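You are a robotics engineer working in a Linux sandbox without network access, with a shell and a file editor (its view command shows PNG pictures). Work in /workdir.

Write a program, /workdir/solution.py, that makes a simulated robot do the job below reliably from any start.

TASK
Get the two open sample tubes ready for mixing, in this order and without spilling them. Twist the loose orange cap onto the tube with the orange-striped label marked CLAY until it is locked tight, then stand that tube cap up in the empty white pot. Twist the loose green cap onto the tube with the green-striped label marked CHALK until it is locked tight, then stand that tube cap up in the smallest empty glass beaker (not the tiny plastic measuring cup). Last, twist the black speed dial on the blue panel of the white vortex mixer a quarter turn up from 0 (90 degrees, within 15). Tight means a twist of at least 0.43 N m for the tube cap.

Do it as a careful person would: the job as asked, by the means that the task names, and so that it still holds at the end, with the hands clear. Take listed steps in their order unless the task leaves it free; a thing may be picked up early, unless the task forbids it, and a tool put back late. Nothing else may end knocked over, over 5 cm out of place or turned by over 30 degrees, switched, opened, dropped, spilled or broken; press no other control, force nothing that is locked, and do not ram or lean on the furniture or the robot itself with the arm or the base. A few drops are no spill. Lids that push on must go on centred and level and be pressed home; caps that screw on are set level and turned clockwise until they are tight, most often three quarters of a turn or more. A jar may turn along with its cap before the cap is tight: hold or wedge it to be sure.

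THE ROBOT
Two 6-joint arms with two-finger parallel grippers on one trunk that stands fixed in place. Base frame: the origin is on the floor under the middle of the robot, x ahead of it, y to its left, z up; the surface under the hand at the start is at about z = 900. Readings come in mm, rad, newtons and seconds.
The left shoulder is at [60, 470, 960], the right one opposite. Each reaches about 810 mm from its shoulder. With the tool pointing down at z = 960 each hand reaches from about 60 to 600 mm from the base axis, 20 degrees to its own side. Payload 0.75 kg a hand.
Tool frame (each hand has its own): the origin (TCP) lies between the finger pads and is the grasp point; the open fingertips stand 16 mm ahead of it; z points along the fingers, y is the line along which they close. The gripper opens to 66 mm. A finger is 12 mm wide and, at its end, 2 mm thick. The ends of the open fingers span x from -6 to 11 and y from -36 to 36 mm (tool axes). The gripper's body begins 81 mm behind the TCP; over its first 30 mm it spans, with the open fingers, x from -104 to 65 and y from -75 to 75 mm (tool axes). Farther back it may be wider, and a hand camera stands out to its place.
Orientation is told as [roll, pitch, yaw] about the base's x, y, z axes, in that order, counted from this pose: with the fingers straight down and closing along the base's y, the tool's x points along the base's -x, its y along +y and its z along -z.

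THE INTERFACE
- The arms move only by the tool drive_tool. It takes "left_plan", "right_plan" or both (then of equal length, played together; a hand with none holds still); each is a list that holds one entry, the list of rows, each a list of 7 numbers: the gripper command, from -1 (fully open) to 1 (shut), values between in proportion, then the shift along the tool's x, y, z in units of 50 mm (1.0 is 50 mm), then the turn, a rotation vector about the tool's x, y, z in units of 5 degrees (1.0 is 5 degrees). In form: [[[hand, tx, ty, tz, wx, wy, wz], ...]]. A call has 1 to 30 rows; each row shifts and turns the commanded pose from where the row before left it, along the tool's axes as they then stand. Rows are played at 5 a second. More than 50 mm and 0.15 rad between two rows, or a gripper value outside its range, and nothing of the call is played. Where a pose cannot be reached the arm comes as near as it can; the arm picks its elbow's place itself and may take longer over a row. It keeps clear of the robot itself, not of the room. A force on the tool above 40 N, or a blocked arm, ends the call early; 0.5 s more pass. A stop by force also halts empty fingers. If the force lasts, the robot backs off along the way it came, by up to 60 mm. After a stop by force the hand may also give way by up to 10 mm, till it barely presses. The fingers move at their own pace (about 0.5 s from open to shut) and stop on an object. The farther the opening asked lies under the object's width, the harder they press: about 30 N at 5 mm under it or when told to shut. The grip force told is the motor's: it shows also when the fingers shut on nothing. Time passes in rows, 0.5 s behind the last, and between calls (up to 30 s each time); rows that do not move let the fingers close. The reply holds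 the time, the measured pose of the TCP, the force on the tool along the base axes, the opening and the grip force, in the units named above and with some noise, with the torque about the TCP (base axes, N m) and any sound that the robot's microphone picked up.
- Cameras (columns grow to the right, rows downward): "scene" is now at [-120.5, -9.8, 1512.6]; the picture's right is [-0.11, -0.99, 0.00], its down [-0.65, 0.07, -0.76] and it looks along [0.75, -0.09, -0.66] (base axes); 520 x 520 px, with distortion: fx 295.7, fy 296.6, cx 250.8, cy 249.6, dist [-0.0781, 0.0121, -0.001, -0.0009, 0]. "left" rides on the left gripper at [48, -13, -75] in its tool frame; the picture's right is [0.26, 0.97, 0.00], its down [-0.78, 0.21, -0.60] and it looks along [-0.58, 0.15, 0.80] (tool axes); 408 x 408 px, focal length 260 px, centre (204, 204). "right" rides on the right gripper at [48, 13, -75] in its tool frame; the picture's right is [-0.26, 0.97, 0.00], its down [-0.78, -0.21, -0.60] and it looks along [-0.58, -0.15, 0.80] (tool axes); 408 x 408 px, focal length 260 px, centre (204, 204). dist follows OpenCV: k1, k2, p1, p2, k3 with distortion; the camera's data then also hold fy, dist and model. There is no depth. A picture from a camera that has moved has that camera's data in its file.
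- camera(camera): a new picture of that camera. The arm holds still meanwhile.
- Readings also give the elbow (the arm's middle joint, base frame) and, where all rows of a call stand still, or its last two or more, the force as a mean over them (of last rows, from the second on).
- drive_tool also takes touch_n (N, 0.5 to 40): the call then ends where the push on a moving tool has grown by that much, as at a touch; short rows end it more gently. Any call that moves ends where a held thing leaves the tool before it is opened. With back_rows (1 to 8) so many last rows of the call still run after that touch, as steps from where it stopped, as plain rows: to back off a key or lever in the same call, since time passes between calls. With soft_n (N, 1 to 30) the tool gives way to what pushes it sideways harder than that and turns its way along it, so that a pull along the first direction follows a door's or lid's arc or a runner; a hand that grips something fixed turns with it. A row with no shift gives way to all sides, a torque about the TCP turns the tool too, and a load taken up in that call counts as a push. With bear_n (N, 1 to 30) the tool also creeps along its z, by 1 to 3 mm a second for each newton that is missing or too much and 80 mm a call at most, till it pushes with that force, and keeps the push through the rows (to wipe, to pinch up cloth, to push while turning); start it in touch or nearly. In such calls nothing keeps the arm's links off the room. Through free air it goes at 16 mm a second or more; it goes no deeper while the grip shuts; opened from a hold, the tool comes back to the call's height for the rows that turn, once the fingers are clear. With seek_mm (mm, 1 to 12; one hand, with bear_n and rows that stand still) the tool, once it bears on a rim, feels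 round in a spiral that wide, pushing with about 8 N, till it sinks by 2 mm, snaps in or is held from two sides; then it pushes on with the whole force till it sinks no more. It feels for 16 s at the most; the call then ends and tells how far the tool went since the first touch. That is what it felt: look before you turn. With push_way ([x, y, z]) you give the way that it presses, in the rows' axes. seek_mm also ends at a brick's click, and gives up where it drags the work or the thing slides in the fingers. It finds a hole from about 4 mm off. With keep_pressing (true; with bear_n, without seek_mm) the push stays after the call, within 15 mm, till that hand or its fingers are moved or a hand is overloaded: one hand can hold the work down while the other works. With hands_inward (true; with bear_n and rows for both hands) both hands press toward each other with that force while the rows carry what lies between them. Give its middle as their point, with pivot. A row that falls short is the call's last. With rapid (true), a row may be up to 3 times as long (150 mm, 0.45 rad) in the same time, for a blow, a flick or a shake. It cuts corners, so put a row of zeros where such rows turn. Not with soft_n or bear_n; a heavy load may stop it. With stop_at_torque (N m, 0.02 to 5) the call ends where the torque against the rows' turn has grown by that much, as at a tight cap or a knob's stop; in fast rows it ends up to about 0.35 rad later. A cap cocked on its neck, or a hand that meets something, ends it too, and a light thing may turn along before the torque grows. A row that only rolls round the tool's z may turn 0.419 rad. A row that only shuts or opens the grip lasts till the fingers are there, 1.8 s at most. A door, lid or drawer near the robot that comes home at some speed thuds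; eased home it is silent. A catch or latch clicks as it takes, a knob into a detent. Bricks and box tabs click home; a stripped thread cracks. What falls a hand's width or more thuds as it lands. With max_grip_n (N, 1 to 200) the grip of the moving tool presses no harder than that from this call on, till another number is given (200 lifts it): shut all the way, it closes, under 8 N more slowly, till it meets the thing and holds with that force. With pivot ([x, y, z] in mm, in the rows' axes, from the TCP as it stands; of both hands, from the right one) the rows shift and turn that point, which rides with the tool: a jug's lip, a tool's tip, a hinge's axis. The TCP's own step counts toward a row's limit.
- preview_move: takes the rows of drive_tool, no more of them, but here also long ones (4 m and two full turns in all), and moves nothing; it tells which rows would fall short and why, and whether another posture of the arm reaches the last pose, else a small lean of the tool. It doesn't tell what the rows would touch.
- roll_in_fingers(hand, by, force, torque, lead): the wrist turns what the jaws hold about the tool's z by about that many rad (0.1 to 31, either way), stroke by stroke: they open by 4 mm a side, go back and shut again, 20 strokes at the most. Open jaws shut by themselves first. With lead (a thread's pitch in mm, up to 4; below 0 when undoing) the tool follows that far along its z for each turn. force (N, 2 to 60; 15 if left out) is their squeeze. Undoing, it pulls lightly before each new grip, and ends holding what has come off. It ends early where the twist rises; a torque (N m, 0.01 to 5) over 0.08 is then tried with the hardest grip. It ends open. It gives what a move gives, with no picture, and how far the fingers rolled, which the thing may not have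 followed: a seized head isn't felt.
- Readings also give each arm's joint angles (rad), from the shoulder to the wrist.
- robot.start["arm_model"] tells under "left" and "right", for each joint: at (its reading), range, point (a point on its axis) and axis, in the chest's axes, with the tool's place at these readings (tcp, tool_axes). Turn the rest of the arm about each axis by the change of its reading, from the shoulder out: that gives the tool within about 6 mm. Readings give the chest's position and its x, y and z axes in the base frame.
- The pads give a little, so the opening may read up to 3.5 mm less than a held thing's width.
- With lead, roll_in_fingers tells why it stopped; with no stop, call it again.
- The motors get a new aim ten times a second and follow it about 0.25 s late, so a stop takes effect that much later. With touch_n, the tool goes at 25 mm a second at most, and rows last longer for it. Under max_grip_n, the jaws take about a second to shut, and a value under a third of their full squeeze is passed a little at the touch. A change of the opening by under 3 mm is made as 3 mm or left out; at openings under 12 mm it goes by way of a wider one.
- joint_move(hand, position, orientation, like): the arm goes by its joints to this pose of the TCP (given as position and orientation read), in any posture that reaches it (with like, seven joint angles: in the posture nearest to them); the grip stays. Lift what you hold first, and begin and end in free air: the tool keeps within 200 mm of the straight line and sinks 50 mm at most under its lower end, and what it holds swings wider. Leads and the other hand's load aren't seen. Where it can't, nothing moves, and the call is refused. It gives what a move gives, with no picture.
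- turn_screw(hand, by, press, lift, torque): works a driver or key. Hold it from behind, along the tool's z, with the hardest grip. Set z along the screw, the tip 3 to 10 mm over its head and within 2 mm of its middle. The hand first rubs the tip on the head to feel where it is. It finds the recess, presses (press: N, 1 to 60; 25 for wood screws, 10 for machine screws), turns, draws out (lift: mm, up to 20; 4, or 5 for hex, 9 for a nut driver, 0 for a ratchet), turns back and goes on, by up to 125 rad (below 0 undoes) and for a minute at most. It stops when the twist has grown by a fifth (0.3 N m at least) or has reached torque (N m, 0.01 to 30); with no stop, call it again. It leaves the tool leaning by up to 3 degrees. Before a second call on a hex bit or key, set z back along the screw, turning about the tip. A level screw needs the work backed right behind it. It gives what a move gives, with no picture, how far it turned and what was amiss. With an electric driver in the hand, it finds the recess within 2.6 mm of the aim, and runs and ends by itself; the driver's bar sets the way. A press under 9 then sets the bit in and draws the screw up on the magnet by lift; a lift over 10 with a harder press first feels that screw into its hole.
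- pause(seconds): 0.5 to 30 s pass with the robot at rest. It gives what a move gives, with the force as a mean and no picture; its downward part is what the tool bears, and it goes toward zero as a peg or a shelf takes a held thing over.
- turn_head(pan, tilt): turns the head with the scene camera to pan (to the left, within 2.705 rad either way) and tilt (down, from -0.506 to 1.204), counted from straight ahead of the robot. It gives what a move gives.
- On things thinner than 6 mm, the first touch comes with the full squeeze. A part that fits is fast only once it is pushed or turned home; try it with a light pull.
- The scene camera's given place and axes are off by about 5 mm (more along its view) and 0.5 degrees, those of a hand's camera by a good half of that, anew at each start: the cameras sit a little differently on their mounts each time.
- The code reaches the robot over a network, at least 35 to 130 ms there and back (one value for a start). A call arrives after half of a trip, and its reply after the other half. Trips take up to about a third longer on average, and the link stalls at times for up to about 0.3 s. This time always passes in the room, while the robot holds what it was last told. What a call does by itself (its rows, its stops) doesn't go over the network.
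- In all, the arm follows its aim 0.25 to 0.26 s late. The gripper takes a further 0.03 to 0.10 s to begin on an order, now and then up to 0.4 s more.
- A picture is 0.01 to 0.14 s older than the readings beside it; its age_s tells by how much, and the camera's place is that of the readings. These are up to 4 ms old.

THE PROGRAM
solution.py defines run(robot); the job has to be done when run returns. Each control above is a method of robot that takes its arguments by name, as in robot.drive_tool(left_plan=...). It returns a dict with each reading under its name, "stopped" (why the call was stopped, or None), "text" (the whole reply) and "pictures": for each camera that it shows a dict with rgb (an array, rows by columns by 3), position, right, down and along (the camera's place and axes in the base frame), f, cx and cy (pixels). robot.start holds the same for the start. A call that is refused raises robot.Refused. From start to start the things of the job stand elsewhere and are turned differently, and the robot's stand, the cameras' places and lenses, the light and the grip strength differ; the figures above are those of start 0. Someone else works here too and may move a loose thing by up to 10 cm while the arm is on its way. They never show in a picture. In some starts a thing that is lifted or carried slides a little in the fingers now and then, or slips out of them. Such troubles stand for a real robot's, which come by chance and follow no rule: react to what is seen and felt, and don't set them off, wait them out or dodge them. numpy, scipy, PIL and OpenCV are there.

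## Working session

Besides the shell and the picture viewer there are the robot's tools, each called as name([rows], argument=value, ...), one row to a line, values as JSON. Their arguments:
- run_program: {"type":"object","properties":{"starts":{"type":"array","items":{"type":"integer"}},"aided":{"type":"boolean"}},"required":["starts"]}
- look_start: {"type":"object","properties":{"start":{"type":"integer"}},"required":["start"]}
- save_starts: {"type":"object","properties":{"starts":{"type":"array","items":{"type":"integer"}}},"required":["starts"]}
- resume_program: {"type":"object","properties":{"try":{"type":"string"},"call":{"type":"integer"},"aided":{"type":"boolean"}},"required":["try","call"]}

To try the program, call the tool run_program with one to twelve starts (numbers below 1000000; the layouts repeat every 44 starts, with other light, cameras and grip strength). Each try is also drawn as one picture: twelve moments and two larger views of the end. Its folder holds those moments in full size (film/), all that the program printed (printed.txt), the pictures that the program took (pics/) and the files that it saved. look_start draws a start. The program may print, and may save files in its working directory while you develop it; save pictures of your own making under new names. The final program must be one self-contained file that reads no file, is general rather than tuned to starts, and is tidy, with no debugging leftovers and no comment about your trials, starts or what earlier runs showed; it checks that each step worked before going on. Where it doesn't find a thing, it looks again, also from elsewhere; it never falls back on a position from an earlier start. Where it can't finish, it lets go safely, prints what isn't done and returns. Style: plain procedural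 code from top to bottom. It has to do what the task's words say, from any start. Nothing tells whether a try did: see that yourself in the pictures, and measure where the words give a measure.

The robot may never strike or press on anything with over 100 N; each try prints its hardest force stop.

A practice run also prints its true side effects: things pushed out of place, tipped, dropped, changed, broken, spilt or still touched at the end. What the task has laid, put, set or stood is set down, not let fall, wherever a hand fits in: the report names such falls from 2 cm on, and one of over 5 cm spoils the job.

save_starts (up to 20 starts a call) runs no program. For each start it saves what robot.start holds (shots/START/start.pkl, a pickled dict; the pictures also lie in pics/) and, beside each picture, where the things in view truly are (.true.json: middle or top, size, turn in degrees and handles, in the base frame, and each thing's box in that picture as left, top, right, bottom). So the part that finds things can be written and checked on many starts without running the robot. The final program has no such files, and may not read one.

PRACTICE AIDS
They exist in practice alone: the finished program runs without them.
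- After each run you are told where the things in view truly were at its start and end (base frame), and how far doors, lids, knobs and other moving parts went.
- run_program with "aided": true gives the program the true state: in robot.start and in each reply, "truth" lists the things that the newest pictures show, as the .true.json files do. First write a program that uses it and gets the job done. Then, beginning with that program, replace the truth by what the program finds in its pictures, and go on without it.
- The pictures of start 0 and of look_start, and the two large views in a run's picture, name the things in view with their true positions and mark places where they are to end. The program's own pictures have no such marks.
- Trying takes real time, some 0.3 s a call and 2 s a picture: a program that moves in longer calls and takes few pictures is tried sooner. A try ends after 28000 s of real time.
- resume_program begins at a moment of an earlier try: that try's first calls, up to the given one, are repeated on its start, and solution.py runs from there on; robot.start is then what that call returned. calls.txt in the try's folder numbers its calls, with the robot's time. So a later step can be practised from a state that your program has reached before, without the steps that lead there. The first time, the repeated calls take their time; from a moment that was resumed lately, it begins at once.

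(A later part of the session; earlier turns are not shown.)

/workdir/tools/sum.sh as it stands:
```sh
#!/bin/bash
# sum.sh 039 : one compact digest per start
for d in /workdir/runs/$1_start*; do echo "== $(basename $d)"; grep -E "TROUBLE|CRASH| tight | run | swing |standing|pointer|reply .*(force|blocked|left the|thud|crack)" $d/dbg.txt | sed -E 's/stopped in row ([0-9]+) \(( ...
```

```bash
cd /workdir; ls; cat tools/mk.sh; wc -l src/*; tools/sum.sh 046
```

```text
__pycache__
dev
exp
pics
runs
shots
solution.py
src
start0
tmp
tools
#!/bin/bash
# mk.sh exp/dev.py : dev build (all parts + harness + experiment); mk.sh : plain build (notes still in)
cd /workdir
(for f in src/[0-9a-z]_*.py; do cat $f; [ $f != src/z_run.py ] && echo && echo; done) > solution.py
if [ -n "$1" ]; then (echo; echo "import pickle"; cat "$@") >> solution.py; fi
python3 -m py_compile solution.py && echo built
   51 src/0_head.py
  320 src/a_arm.py
   66 src/b_view.py
  174 src/c_outline.py
  108 src/d_calibrate.py
  174 src/d_survey.py
  259 src/e_plan.py
  399 src/f_steps.py
    1 src/y_note.py
   44 src/z_run.py
 1596 total
== 046_start8877
122/251 run T27 1.95 -0.36 -9.56 34.50
128/259 tight T12 2.15 0.02 34.50 20.00 [404.1,-200.5,1017.4] [-1.5,-0.9,1.1]
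170/322 standing 0.84
211/391 run  2.84 0.05 -7.16 34.20
242/428 run T25 1.71 -0.34 -8.06 34.20
248/441 tight  2.44 0.55 34.20 19.70 [371.6,120.2,1016.9] [-0.9,-2.1,18.3]
262/461 tight  0.76 0.48 34.50 18.60 [367.8,110.4,1014.5] [0.2,-5.7,21.8]
269/476 tight  1.57 0.39 34.20 17.70 [371.4,111.5,1009.6] [3.8,-5.4,29.2]
281/496 TROUBLE screw_on the green cap doesn't get tight
288/505 swing right out of reach [0.8,-0.2,1.8,0.2,0.,-0.2] [1.1,-0.1,1.9,-0.,-0.7,0.]
309/540 tight  -1.98 0.49 34.20 19.10 [365.4,102.3,1016.6] [-0.8,-4.1,18.6]
317/555 tight  -1.19 0.57 34.50 18.00 [361.,95.8,1015.7] [-5.,-1.9,20.3]
369/629 standing 0.91
376/643 pointer -1.00
378/646 pointer 0.00
386/657 pointer 90.00
slides 20 steers 12
== 046_start8892
95/219 run T27 1.83 -0.57 -10.04 34.60
101/228 tight T12 1.98 -0.08 34.30 20.60 [460.,-171.9,1019.2] [5.1,4.5,4.9]
143/293 standing 0.85
173/351 run T27 1.89 -0.46 -8.69 34.60
180/361 tight T12 2.08 -0.07 34.60 21.40 [458.3,164.,1018.3] [2.8,-2.9,5.5]
223/425 standing 0.94
230/440 pointer 1.00
232/442 pointer 2.00
238/452 pointer 91.00
slides 0 steers 6
== 046_start8895
106/214 run T24 1.60 -0.38 -9.96 34.20
112/222 tight T11 1.77 -0.07 34.20 21.80 [445.8,-149.5,1020.3] [2.9,2.5,5.6]
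152/283 standing 0.82
203/367 run T26 1.74 -0.41 -9.01 34.50
209/376 tight T14 1.97 -0.17 34.40 21.80 [413.1,204.3,1017.6] [-0.1,0.9,2.2]
251/440 standing 0.94
258/454 pointer 0.00
260/456 pointer 1.00
266/465 pointer 91.00
slides 3 steers 6
== 046_start8897
124/249 run T28 2.10 -0.43 -9.10 34.40
130/259 tight T17 2.48 0.05 34.40 20.40 [401.3,-195.5,1017.7] [7.4,6.1,7.1]
172/320 standing 0.89
204/378 run T27 1.89 -0.26 -9.49 34.40
210/390 tight  2.62 0.48 34.30 19.70 [359.9,189.8,1016.1] [-1.6,-3.4,16.]
224/408 tight T18 0.39 -0.08 34.20 19.90 [357.3,188.4,1015.7] [2.4,-3.5,6.2]
274/484 TROUBLE stand_in the CHALK tube isn't where it was
310/540 standing 0.91
317/555 pointer 0.00
319/557 pointer 2.00
325/566 pointer 90.00
slides 2 steers 6
== 046_start8899
129/278 run T26 1.69 -0.40 -8.61 34.60
135/287 tight T14 1.96 -0.06 34.20 20.50 [424.1,-121.1,1017.6] [-2.9,-2.,0.9]
177/350 standing 0.83
234/440 run T26 1.74 -0.29 -8.68 34.20
240/452 tight T22 2.31 -0.17 34.20 20.50 [447.2,149.5,1017.7] [4.6,-3.,5.3]
283/527 standing 0.85
290/543 pointer 0.00
292/545 pointer 3.00
298/556 pointer 89.00
slides 10 steers 6
== 046_start8901
102/227 run T26 1.71 -0.38 -10.69 34.30
108/236 tight T12 1.92 0.09 34.30 20.60 [428.3,-153.,1020.2] [3.9,3.9,6.2]
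158/310 standing 0.81
216/404 run T26 1.73 -0.45 -9.14 34.20
222/413 tight T11 1.89 -0.09 34.20 20.70 [433.7,199.6,1018.2] [1.5,-1.1,4.9]
264/474 standing 0.97
271/489 pointer 1.00
273/491 pointer 3.00
279/501 pointer 53.00
283/509 pointer 51.00
285/512 pointer 51.00
291/522 pointer 90.00
slides 5 steers 6
== 046_start8902
122/257 run T26 1.77 -0.49 -9.04 34.60
128/265 tight T12 1.97 0.07 34.60 20.50 [316.9,-103.,1018.1] [-1.8,-2.8,-0.4]
174/335 standing 0.90
237/430 run T28 2.03 -0.41 -9.65 34.40
243/441 tight T15 2.33 -0.01 34.40 20.90 [440.1,-151.5,1015.8] [2.6,2.6,4.2]
285/507 standing 0.88
292/523 pointer 0.00
294/525 pointer 1.00
300/535 pointer 90.00
slides 9 steers 6
== 046_start8904
120/248 run T26 1.70 -0.42 -8.77 34.00
127/258 tight T12 1.87 0.03 34.00 20.70 [385.9,-221.7,1018.6] [-4.1,-3.8,-0.4]
170/325 standing 0.79
227/402 run T27 1.89 -0.42 -9.41 34.50
233/415 tight  2.61 0.60 34.50 19.60 [390.3,161.7,1016.3] [6.4,-8.9,21.5]
283/486 standing 0.88
290/501 pointer -1.00
292/503 pointer 1.00
301/515 pointer 90.00
slides 9 steers 9
== 046_start8905
101/232 run T26 1.67 -0.47 -8.66 34.60
107/239 tight T11 1.83 -0.03 34.60 20.80 [377.6,-226.3,1018.5] [-1.,0.4,4.1]
118/257 swing left out of reach [-1.,0.2,1.4,0.1,0.,-0.1] [-0.3,-0.4,1.5,0.,1.9,-0.]
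149/303 standing 0.75
210/396 run T26 1.74 -0.47 -8.32 34.60
216/407 tight T23 2.35 0.07 34.60 20.50 [443.9,147.,1018.] [1.7,-2.9,4.7]
259/470 standing 0.92
266/485 pointer -2.00
268/487 pointer 2.00
275/497 pointer 89.00
slides 5 steers 6
== 046_start8906
123/251 run T26 1.65 -0.42 -8.62 34.40
129/260 tight T18 2.04 -0.29 34.40 20.20 [429.9,-149.2,1018.4] [5.5,6.7,7.1]
169/319 standing 0.92
228/409 run T27 1.89 -0.43 -10.13 34.40
234/419 tight T16 2.22 0.11 34.40 20.20 [420.7,130.5,1018.3] [1.3,-2.4,2.2]
279/484 standing 0.89
286/498 pointer 0.00
288/500 pointer 2.00
294/510 pointer 89.00
slides 4 steers 6
== 046_start8907
81/194 swing left out of reach [-0.6,0.,1.5,0.7,0.,-0.5] [-0.8,0.3,1.5,1.2,-0.9,-0.9]
103/228 run T26 1.76 -0.51 -8.58 34.40
109/235 tight T9 1.81 -0.00 34.40 20.70 [410.6,-130.6,1018.4] [1.1,1.6,2.6]
151/300 standing 0.84
205/386 run T26 1.75 -0.40 -7.25 34.20
212/396 tight T14 1.97 -0.07 34.40 21.30 [445.6,176.9,1019.7] [1.1,-0.9,3.6]
276/502 standing 0.84
283/518 pointer 0.00
285/520 pointer 2.00
291/530 pointer 91.00
slides 6 steers 6
== 046_start8921
127/250 run T27 1.90 -0.50 -10.81 34.70
133/258 tight T11 2.03 0.05 34.70 21.20 [397.1,-226.1,1018.4] [-2.7,-2.3,-0.9]
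176/320 standing 0.85
221/390 run T27 1.98 -0.49 -11.49 34.20
227/401 tight T21 2.47 -0.15 34.20 20.20 [383.4,118.4,1017.8] [1.2,-1.,3.9]
271/468 standing 0.90
278/483 pointer 0.00
280/485 pointer 2.00
290/498 pointer 88.00
slides 12 steers 6
```

```bash
cd /workdir; cat src/0_head.py src/a_arm.py src/b_view.py
```

```text
"""Cap two sample tubes, stand them in the pot and the beaker, and set the mixer's dial."""
import warnings
from itertools import product

import cv2
import numpy as np
from scipy.optimize import least_squares
from scipy.spatial import cKDTree
from scipy.spatial.distance import cdist
from scipy.spatial.transform import Rotation

warnings.filterwarnings("ignore", message="Gimbal lock")

# The robot (mm, rad).
HANDS = ("left", "right")
SHOULDER = {"left": np.array([60.0, 470, 960]), "right": np.array([60.0, -470, 960])}
UPPER_ARM, FOREARM, HAND_LENGTH, ELBOW_BEND = 305.85, 300.0, 199.7, 0.196
JOINT_LOW = np.array([-3.0, -1.75, 0.1, -3.0, -1.78, -3.0])
JOINT_HIGH = np.array([3.0, 1.2, 3.0, 3.0, 2.17, 3.0])
JOINT_SENSE = {"left": np.array([-1, 1, 1, -1, 1, -1]), "right": np.ones(6)}
JOINT_DEADBAND = np.array([0.0008, 0.0012, 0.0015, 0.003, 0.003, 0.004])
TOOL_DOWN = np.diag([-1.0, 1.0, -1.0])
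FULL_OPENING, OPENING = 66.0, 58.0
FINGER_OUTLINE = np.array([[12.4, 13.6, -6], [9.2, 0, 16], [-1.2, 0, 16], [-11.9, 2.9, -14]])
UP = np.array([0.0, 0.0, 1.0])

# Balls (x, y, z, radius) that enclose an open hand, in its own axes.
FINGER_BALLS = np.array([[4, 3, 10, 7], [2, 6, -6, 11], [8, 10, -26, 13], [-8, 10, -26, 13],
                         [14, 14, -50, 16], [-14, 14, -50, 16], [0, 14, -72, 18]]) + [0, OPENING / 2, 0, 0]
BODY_BALLS = np.vstack([[[0, y, -95, 20] for y in range(-60, 61, 24)], [[0, 0, z, 42] for z in (-140, -172, -205)],
                        [[51, 13, -87, 17], [51, -13, -87, 17], [-55, 0, -126, 23], [-92, 0, -126, 23]]])
HAND_BALLS = np.vstack([BODY_BALLS, FINGER_BALLS, FINGER_BALLS * [1, -1, 1, 1], [[0, 0, z, 12] for z in (-5, -30, -55)]])

# The things (mm).
TABLE, OVERHEAD = 900.0, 1130.0
JOBS = (("CLAY tube", "orange cap", "pot"), ("CHALK tube", "green cap", "beaker"))
THINGS = ("pot", "orange cap", "green cap", "dial", "CLAY tube", "CHALK tube", "beaker")
SIZES = {"tube": (15, 110), "capped tube": (18, 114), "cap": (18, 12), "pot": (32, 90), "beaker": (28, 71)}
RIM, CAP_SEAT = 110.0, 101.5
DIAL_HEIGHT, DIAL_DIP, DIAL_TURN = 58.0, 0.63, np.pi / 2

state = {}


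class Trouble(Exception):
    """A step didn't work as meant."""


def form(name):
    """What a thing is, apart from its colour."""
    return "capped tube" if name in state["capped"] else name.split()[-1]
# ---------------------------------------------------------------- arm geometry

def turn(axis, angle):
    """Rotation matrix about a unit axis."""
    return Rotation.from_rotvec(np.multiply(axis, angle)).as_matrix()


def turn_y(angle):
    c, s = np.cos(angle), np.sin(angle)
    return np.array([[c, 0, s], [0, 1, 0], [-s, 0, c]])


def turn_z(angle):
    c, s = np.cos(angle), np.sin(angle)
    return np.array([[c, -s, 0], [s, c, 0], [0, 0, 1]])


def rotvec(matrix):
    return Rotation.from_matrix(matrix).as_rotvec()


def unit(v):
    return v / np.linalg.norm(v, axis=-1, keepdims=True)


def at_height(point, z):
    return np.array([point[0], point[1], z], float)


def tool_axes(heading, dip, roll=0.0):
    """Tool pointing along a heading and dipping under the horizon, its camera underneath."""
    return turn_z(heading) @ turn_y(dip + np.pi / 2) @ turn_z(roll)


def other(hand):
    return HANDS[hand == "left"]


def outward(hand, point):
    """Heading from a hand's shoulder to a point."""
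    return np.arctan2(point[1] - SHOULDER[hand][1], point[0] - SHOULDER[hand][0])


def span(hand, point):
    """Horizontal distance from a hand's shoulder to a point."""
    return np.hypot(point[1] - SHOULDER[hand][1], point[0] - SHOULDER[hand][0])


def chain(q):
    """TCP, tool axes and elbow for six joint angles, counted from the shoulder."""
    base = turn_z(q[0])
    elbow = (base @ turn_y(q[1] + ELBOW_BEND))[:, 2] * UPPER_ARM
    forearm = base @ turn_y(q[1] + q[2])
    axes = forearm @ turn_z(q[3]) @ turn_y(q[4]) @ turn_z(q[5])
    return elbow + forearm[:, 2] * FOREARM + axes[:, 2] * HAND_LENGTH, axes, elbow


def shoulder(hand):
    return SHOULDER[hand] + state["errors"][hand]["shoulder"]


def forward(hand, q):
    """TCP, tool axes and elbow in the base frame."""
    point, axes, elbow = chain(q)
    return point + shoulder(hand), axes, elbow + shoulder(hand)


def inverse(hand, point, axes, near=None):
    """Joint angles for a pose (elbow up, wrist nearest to `near`); None if out of reach."""
    wrist = point - axes[:, 2] * HAND_LENGTH - shoulder(hand)
    cosine = (wrist @ wrist - UPPER_ARM ** 2 - FOREARM ** 2) / (2 * UPPER_ARM * FOREARM)
    if abs(cosine) > 0.992:
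        return None
    bend = np.arccos(cosine)
    heading = np.arctan2(wrist[1], wrist[0])
    lean = (np.arctan2(np.hypot(wrist[0], wrist[1]), wrist[2])
            - np.arctan2(FOREARM * np.sin(bend), UPPER_ARM + FOREARM * cosine))
    local = (turn_z(heading) @ turn_y(lean + bend)).T @ axes
    pitch, twist = np.arccos(np.clip(local[2, 2], -1, 1)), np.arctan2(local[1, 2], local[0, 2])
    if abs(twist - (0.0 if near is None else near[3])) > np.pi / 2:
        pitch, twist = -pitch, twist - np.pi * np.sign(twist)
    rest = (turn_z(twist) @ turn_y(pitch)).T @ local
    q = np.array([heading, lean - ELBOW_BEND, bend + ELBOW_BEND,
                  twist, pitch, np.arctan2(rest[1, 0], rest[0, 0])])
    return q if leeway(hand, q) > 0 else None


def leeway(hand, q):
    """The angle that is left to the joint nearest its limit."""
    read = q - state["errors"][hand]["joints"]
    return min((read - JOINT_LOW).min(), (JOINT_HIGH - read).min())


def posture(hand, point, axes, near=None):
    """Joint angles for a pose that has to be within reach."""
    q = inverse(hand, point, axes, near)
    if q is None:
        raise Trouble(f"the {hand} arm can't reach {np.round(point)}")
    return q


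def give(q):
    """How far each soft joint sags under gravity, and how far friction makes it trail."""
    angles = np.cumsum([q[1], q[2], q[4]]) + [ELBOW_BEND, 0, 0]
    load = np.sin(angles) @ [0.61, 0.60, 0.20]
    sag = np.array([0, 0.026 * load, 0.006, 0, 0.004 * np.sin(angles[2]), 0])
    drag = np.array([0.0025, 0.004 + 0.0135 * load, 0.006, 0.0025, 0.0035, 0.0025])
    return sag, drag


# ---------------------------------------------------------------- moving

def call(name, **arguments):
    """Use one control of the robot and keep its readings."""
    try:
        reply = getattr(state["robot"], name)(**arguments)
    except state["robot"].Refused as refusal:
        raise Trouble(f"the robot refused: {refusal}") from None
    if "clock" in reply:
        state["reading"] = reply
    return reply


def as_read(hand):
    """An arm's joint angles, TCP and tool axes as its motors tell them."""
    reading = state["reading"]
    q = np.delete(reading[hand + "_joint angles"], 2) * JOINT_SENSE[hand]
    axes = Rotation.from_euler("xyz", reading[hand + "_orientation"]).as_matrix() @ TOOL_DOWN
    return q, np.array(reading[hand + "_position"], float), axes


def corrected(read, errors):
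    """The true TCP and tool axes of an arm whose readings have these errors."""
    q, point, axes = read
    (before, old_axes, _), (after, new_axes, _) = chain(q), chain(q + errors["joints"])
    return point + after - before + errors["shoulder"], new_axes @ old_axes.T @ axes


def joints(hand):
    return as_read(hand)[0] + state["errors"][hand]["joints"]


def pose(hand):
    return corrected(as_read(hand), state["errors"][hand])


def gap(hand):
    return state["reading"][hand + "_finger_gap"]


def rows_between(hand, start, end):
    """The rows that take the commanded pose from start to end."""
    shift, spin = end[0] - start[0], rotvec(start[1].T @ end[1])
    count = int(max(np.linalg.norm(shift) / 48, np.linalg.norm(spin) / 0.145)) + 1
    rows = []
    for k in range(count):
        axes = start[1] @ turn(spin, k / count)
        step = np.r_[axes.T @ shift / 50, np.degrees(spin) / 5] / count
        rows.append([state["grip"][hand]] + step.tolist())
    return rows


def present(hand):
    """The posture that matches an arm's pose, which is read more finely than its joints."""
    q = inverse(hand, *pose(hand), joints(hand))
    return joints(hand) if q is None or abs(q - joints(hand)).max() > 0.02 else q


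def drive(hand, postures, **options):
    """Drive through postures, a row each, leading every joint by its error, sag and friction; gives why it stopped."""
    def command(q, way):
        sag, drag = give(q)
        return chain(q - state["errors"][hand]["joints"] - sag + drag * way)

    q, way = present(hand), state["way"][hand]
    aim, rows, ways = command(q, way), [], []
    for goal in postures:
        moving = abs(goal - q) > JOINT_DEADBAND
        q, way = np.where(moving, goal, q), np.where(moving, np.sign(goal - q), way)
        last, aim = aim, command(q, way)
        rows += rows_between(hand, last, aim)
        ways += [way] * (len(rows) - len(ways))
    for k in range(0, len(rows), 30):
        reply = call("drive_tool", **{hand + "_plan": [rows[k:k + 30]]}, **options)
        if reply["stopped"] or "out of reach" in reply["text"]:
            slacken(hand)
            return reply["stopped"] or "out of reach"
        state["way"][hand] = ways[min(k + 29, len(rows) - 1)]
    return None


def follow(hand, poses, **options):
    """Drive through poses; gives why it stopped."""
    postures = [joints(hand)]
    for point, axes in poses:
        postures.append(posture(hand, point, axes, postures[-1]))
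    return drive(hand, postures[1:], **options)


def slacken(hand):
    """Note that the robot has made the measured pose its commanded one."""
    sag, drag = give(joints(hand))
    state["way"][hand] = np.clip(sag / drag, -1, 1)


def line(start, end, step=30.0, spin_step=0.11):
    """Poses along a straight line, easing into the last one."""
    spin = rotvec(end[1] @ start[1].T)
    count = max(np.linalg.norm(end[0] - start[0]) / step, np.linalg.norm(spin) / spin_step)
    shares = np.arange(1, int(count) + 2) / (int(count) + 1)
    if count > 0.6:
        shares = np.r_[shares[:-1], 1 - 0.3 * shares[0], 1]
    return [(start[0] + (end[0] - start[0]) * s, turn(spin, s) @ start[1]) for s in shares]


def move(hand, point, axes=None, within=1.5, step=30.0):
    """Go straight to a pose and correct until the readings lie near enough to it."""
    axes = pose(hand)[1] if axes is None else axes
    for attempt in range(5):
        here = pose(hand)
        off = np.linalg.norm(point - here[0])
        askew = np.linalg.norm(rotvec(axes @ here[1].T))
        if off < within and askew < 0.008 + 0.004 * within:
            return
        stopped = follow(hand, line(here, (point, axes), step))
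        # In a stretched arm the joints' friction alone can read as a force that stops it.
        if stopped and (attempt or joints(hand)[2] > 0.8):
            raise Trouble(f"the {hand} hand was stopped: {stopped}")
    if np.linalg.norm(point - pose(hand)[0]) > within + 6:
        raise Trouble(f"the {hand} hand doesn't get to {np.round(point)}")


def lifted(hand, q, share=1.0):
    """A posture a good way higher: lifted about the shoulder or, close to that, straight up."""
    point, axes, _ = forward(hand, q)
    near = span(hand, point - HAND_LENGTH * axes[:, 2]) < 270
    straight = inverse(hand, point + 130 * share * UP, axes, q) if near else None
    return q - [0, 0.3 * share, 0, 0, 0, 0] if straight is None else straight


def arm_balls(hand, q):
    """Balls (x, y, z, radius) that enclose a hand and its forearm."""
    point, axes, elbow = forward(hand, q)
    forearm = elbow + np.outer([0.3, 0.5, 0.7, 0.85], point - HAND_LENGTH * axes[:, 2] - elbow)
    return np.vstack([np.c_[point + HAND_BALLS[:, :3] @ axes.T, HAND_BALLS[:, 3]], np.c_[forearm, [42] * 4]])


def lowest(hand, q):
    """The height of a hand's lowest part."""
    point, axes, _ = forward(hand, q)
    return point[2] + (HAND_BALLS[:, :3] @ axes[2] - HAND_BALLS[:, 3]).min()


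def raised(hand, q, height=OVERHEAD):
    """A posture lifted until the hand is high over everything."""
    while lowest(hand, q) < height:
        q = lifted(hand, q, 0.1)
    return q


def swing(hand, q):
    """Go by the joints to a posture in free air, no lower than the way's ends."""
    state["parked"].discard(hand)
    floor = min(lowest(hand, joints(hand)), lowest(hand, q)) - 12
    # The rows may end early where the wrist passes through straight.
    for _ in range(3):
        postures = [joints(hand)]
        for between in np.linspace(joints(hand), q, 200):
            between = raised(hand, between, floor)
            (point, axes, _), (last_point, last_axes, _) = chain(between), chain(postures[-1])
            if np.linalg.norm(point - last_point) > 36 or np.trace(axes @ last_axes.T) < 1 + 2 * np.cos(0.115):
                postures.append(between)
        stopped = drive(hand, postures[1:] + [q])
        if not stopped and abs(joints(hand) - q).max() < 0.25:
            return
        note("swing", hand, stopped, joints(hand), q)
    reposture(hand, q)


def reposture(hand, q):
    """Leave it to the robot to bring an arm into a posture in free air."""
    read = q - state["errors"][hand]["joints"]
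    point, axes, _ = chain(read)
    reply = call("joint_move", hand=hand, position=(point + SHOULDER[hand]).tolist(),
                 orientation=Rotation.from_matrix(axes @ TOOL_DOWN).as_euler("xyz").tolist(),
                 like=np.insert(read * JOINT_SENSE[hand], 2, 0).tolist())
    slacken(hand)
    if reply["stopped"]:
        raise Trouble(f"the {hand} arm was stopped: {reply['stopped']}")


def go_to(hand, point, axes):
    """From high up, swing over a pose and come down to it."""
    swing(hand, raised(hand, posture(hand, point, axes)))
    move(hand, point, axes, within=5)


def rise(hand):
    """Take a hand up over everything, on a straight line or else by its joints."""
    goal = raised(hand, joints(hand))
    try:
        move(hand, *forward(hand, goal)[:2], within=25)
    except Trouble:
        drive(hand, [goal])


def park(*hands):
    """Take hands out of the way of the scene camera and of each other."""
    for hand in hands:
        if hand not in state["parked"]:
            side = 1 if hand == "left" else -1
            swing(hand, inverse(hand, np.array([280, 400 * side, 1200.0]), tool_axes(-0.3 * side, 1.4)))
            state["parked"].add(hand)


def set_grip(hand, opening, **options):
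    """Ask for an opening in mm; 0 shuts the fingers."""
    state["grip"][hand] = float(np.clip(1 - 2 * opening / FULL_OPENING, -1, 1))
    row = [state["grip"][hand], 0, 0, 0, 0, 0, 0]
    call("drive_tool", **{hand + "_plan": [[row]]}, **options)
# ---------------------------------------------------------------- pictures

def view_of(picture):
    """A picture with its camera's place, axes and lens, and its colours on a log scale."""
    colours = np.log(np.asarray(picture["rgb"], np.float32) + 12)
    return {"place": np.array(picture["position"], float),
            "axes": np.array([picture["right"], picture["down"], picture["along"]], float).T,
            "focal": np.array([picture["f"], picture.get("fy", picture["f"])], float),
            "centre": np.array([picture["cx"], picture["cy"]], float),
            "dist": picture.get("dist"), "colours": colours, "grey": colours.mean(2),
            "open": np.pad(np.ones(np.subtract(colours.shape[:2], 4), np.float32), 2)}


def project(view, points):
    """Pixels of points in the base frame."""
    local = (points - view["place"]) @ view["axes"]
    flat = local[..., :2] / np.maximum(local[..., 2:], 1.0)
    if view["dist"] is not None:
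        k1, k2, p1, p2, k3 = view["dist"]
        r2 = (flat ** 2).sum(-1, keepdims=True)
        gain = 1 + r2 * (k1 + r2 * (k2 + r2 * k3)) + 2 * (flat @ [[p2], [p1]])
        flat = flat * gain + r2 * [p2, p1]
    return view["centre"] + view["focal"] * flat


def sample(image, pixels):
    """Interpolated values of an image at an array of pixels."""
    flat = pixels.reshape(-1, 2).astype(np.float32)
    padded = np.resize(flat, (len(flat) // 1024 + 1, 1024, 2))
    values = cv2.remap(image, padded, None, cv2.INTER_LINEAR, borderMode=cv2.BORDER_REPLICATE)
    return values.reshape(-1, *image.shape[2:])[:len(flat)].reshape(pixels.shape[:-1] + image.shape[2:])


def hues(view):
    """Brightness, redness and blueness of each pixel, relative to the white things in the picture."""
    low, high = np.percentile(view["grey"][view["open"] > 0], [70, 95])
    white = np.median(view["colours"][(view["grey"] >= low) & (view["grey"] <= high)], 0)
    return (view["colours"] - white) @ np.float32([[1 / 3, 1, 0], [1 / 3, -1, -1], [1 / 3, 0, 1]])


def finger_corners(hand):
    """The corners of both fingers' outlines in the base frame, as the readings place them."""
    point, axes = pose(hand)
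    corners = (FINGER_OUTLINE + [0, gap(hand) / 2, 0]) * np.array([[[1, -1, 1]], [[1, 1, 1]]])
    return point + corners @ axes.T


def aimed(view, errors):
    """A hand camera's view with the place and axes that it truly has, given its arm's errors."""
    point, axes = corrected(view["read"], errors)
    axes = axes @ turn(errors["aim"], 1)
    return dict(view, place=point + axes @ (view["mount"] + errors["eye"]), axes=axes @ view["facing"])


def look(hand):
    """Take a picture with a hand's camera, and mask the fingers out."""
    view = view_of(call("camera", camera=hand)["pictures"][hand])
    _, point, axes = view["read"] = as_read(hand)
    view["mount"], view["facing"] = (view["place"] - point) @ axes, axes.T @ view["axes"]
    view = aimed(view, state["errors"][hand])
    hidden = np.zeros(view["open"].shape, np.uint8)
    for back, tip, heel, root in project(view, finger_corners(hand)):
        wedge = [tip + 600 * unit(back - tip), tip, heel, heel + 600 * unit(root - heel)]
        cv2.fillPoly(hidden, [np.round(wedge).astype(np.int32)], 1)
    view["open"] *= 1 - cv2.dilate(hidden, np.ones((7, 7), np.uint8))
    return view
```

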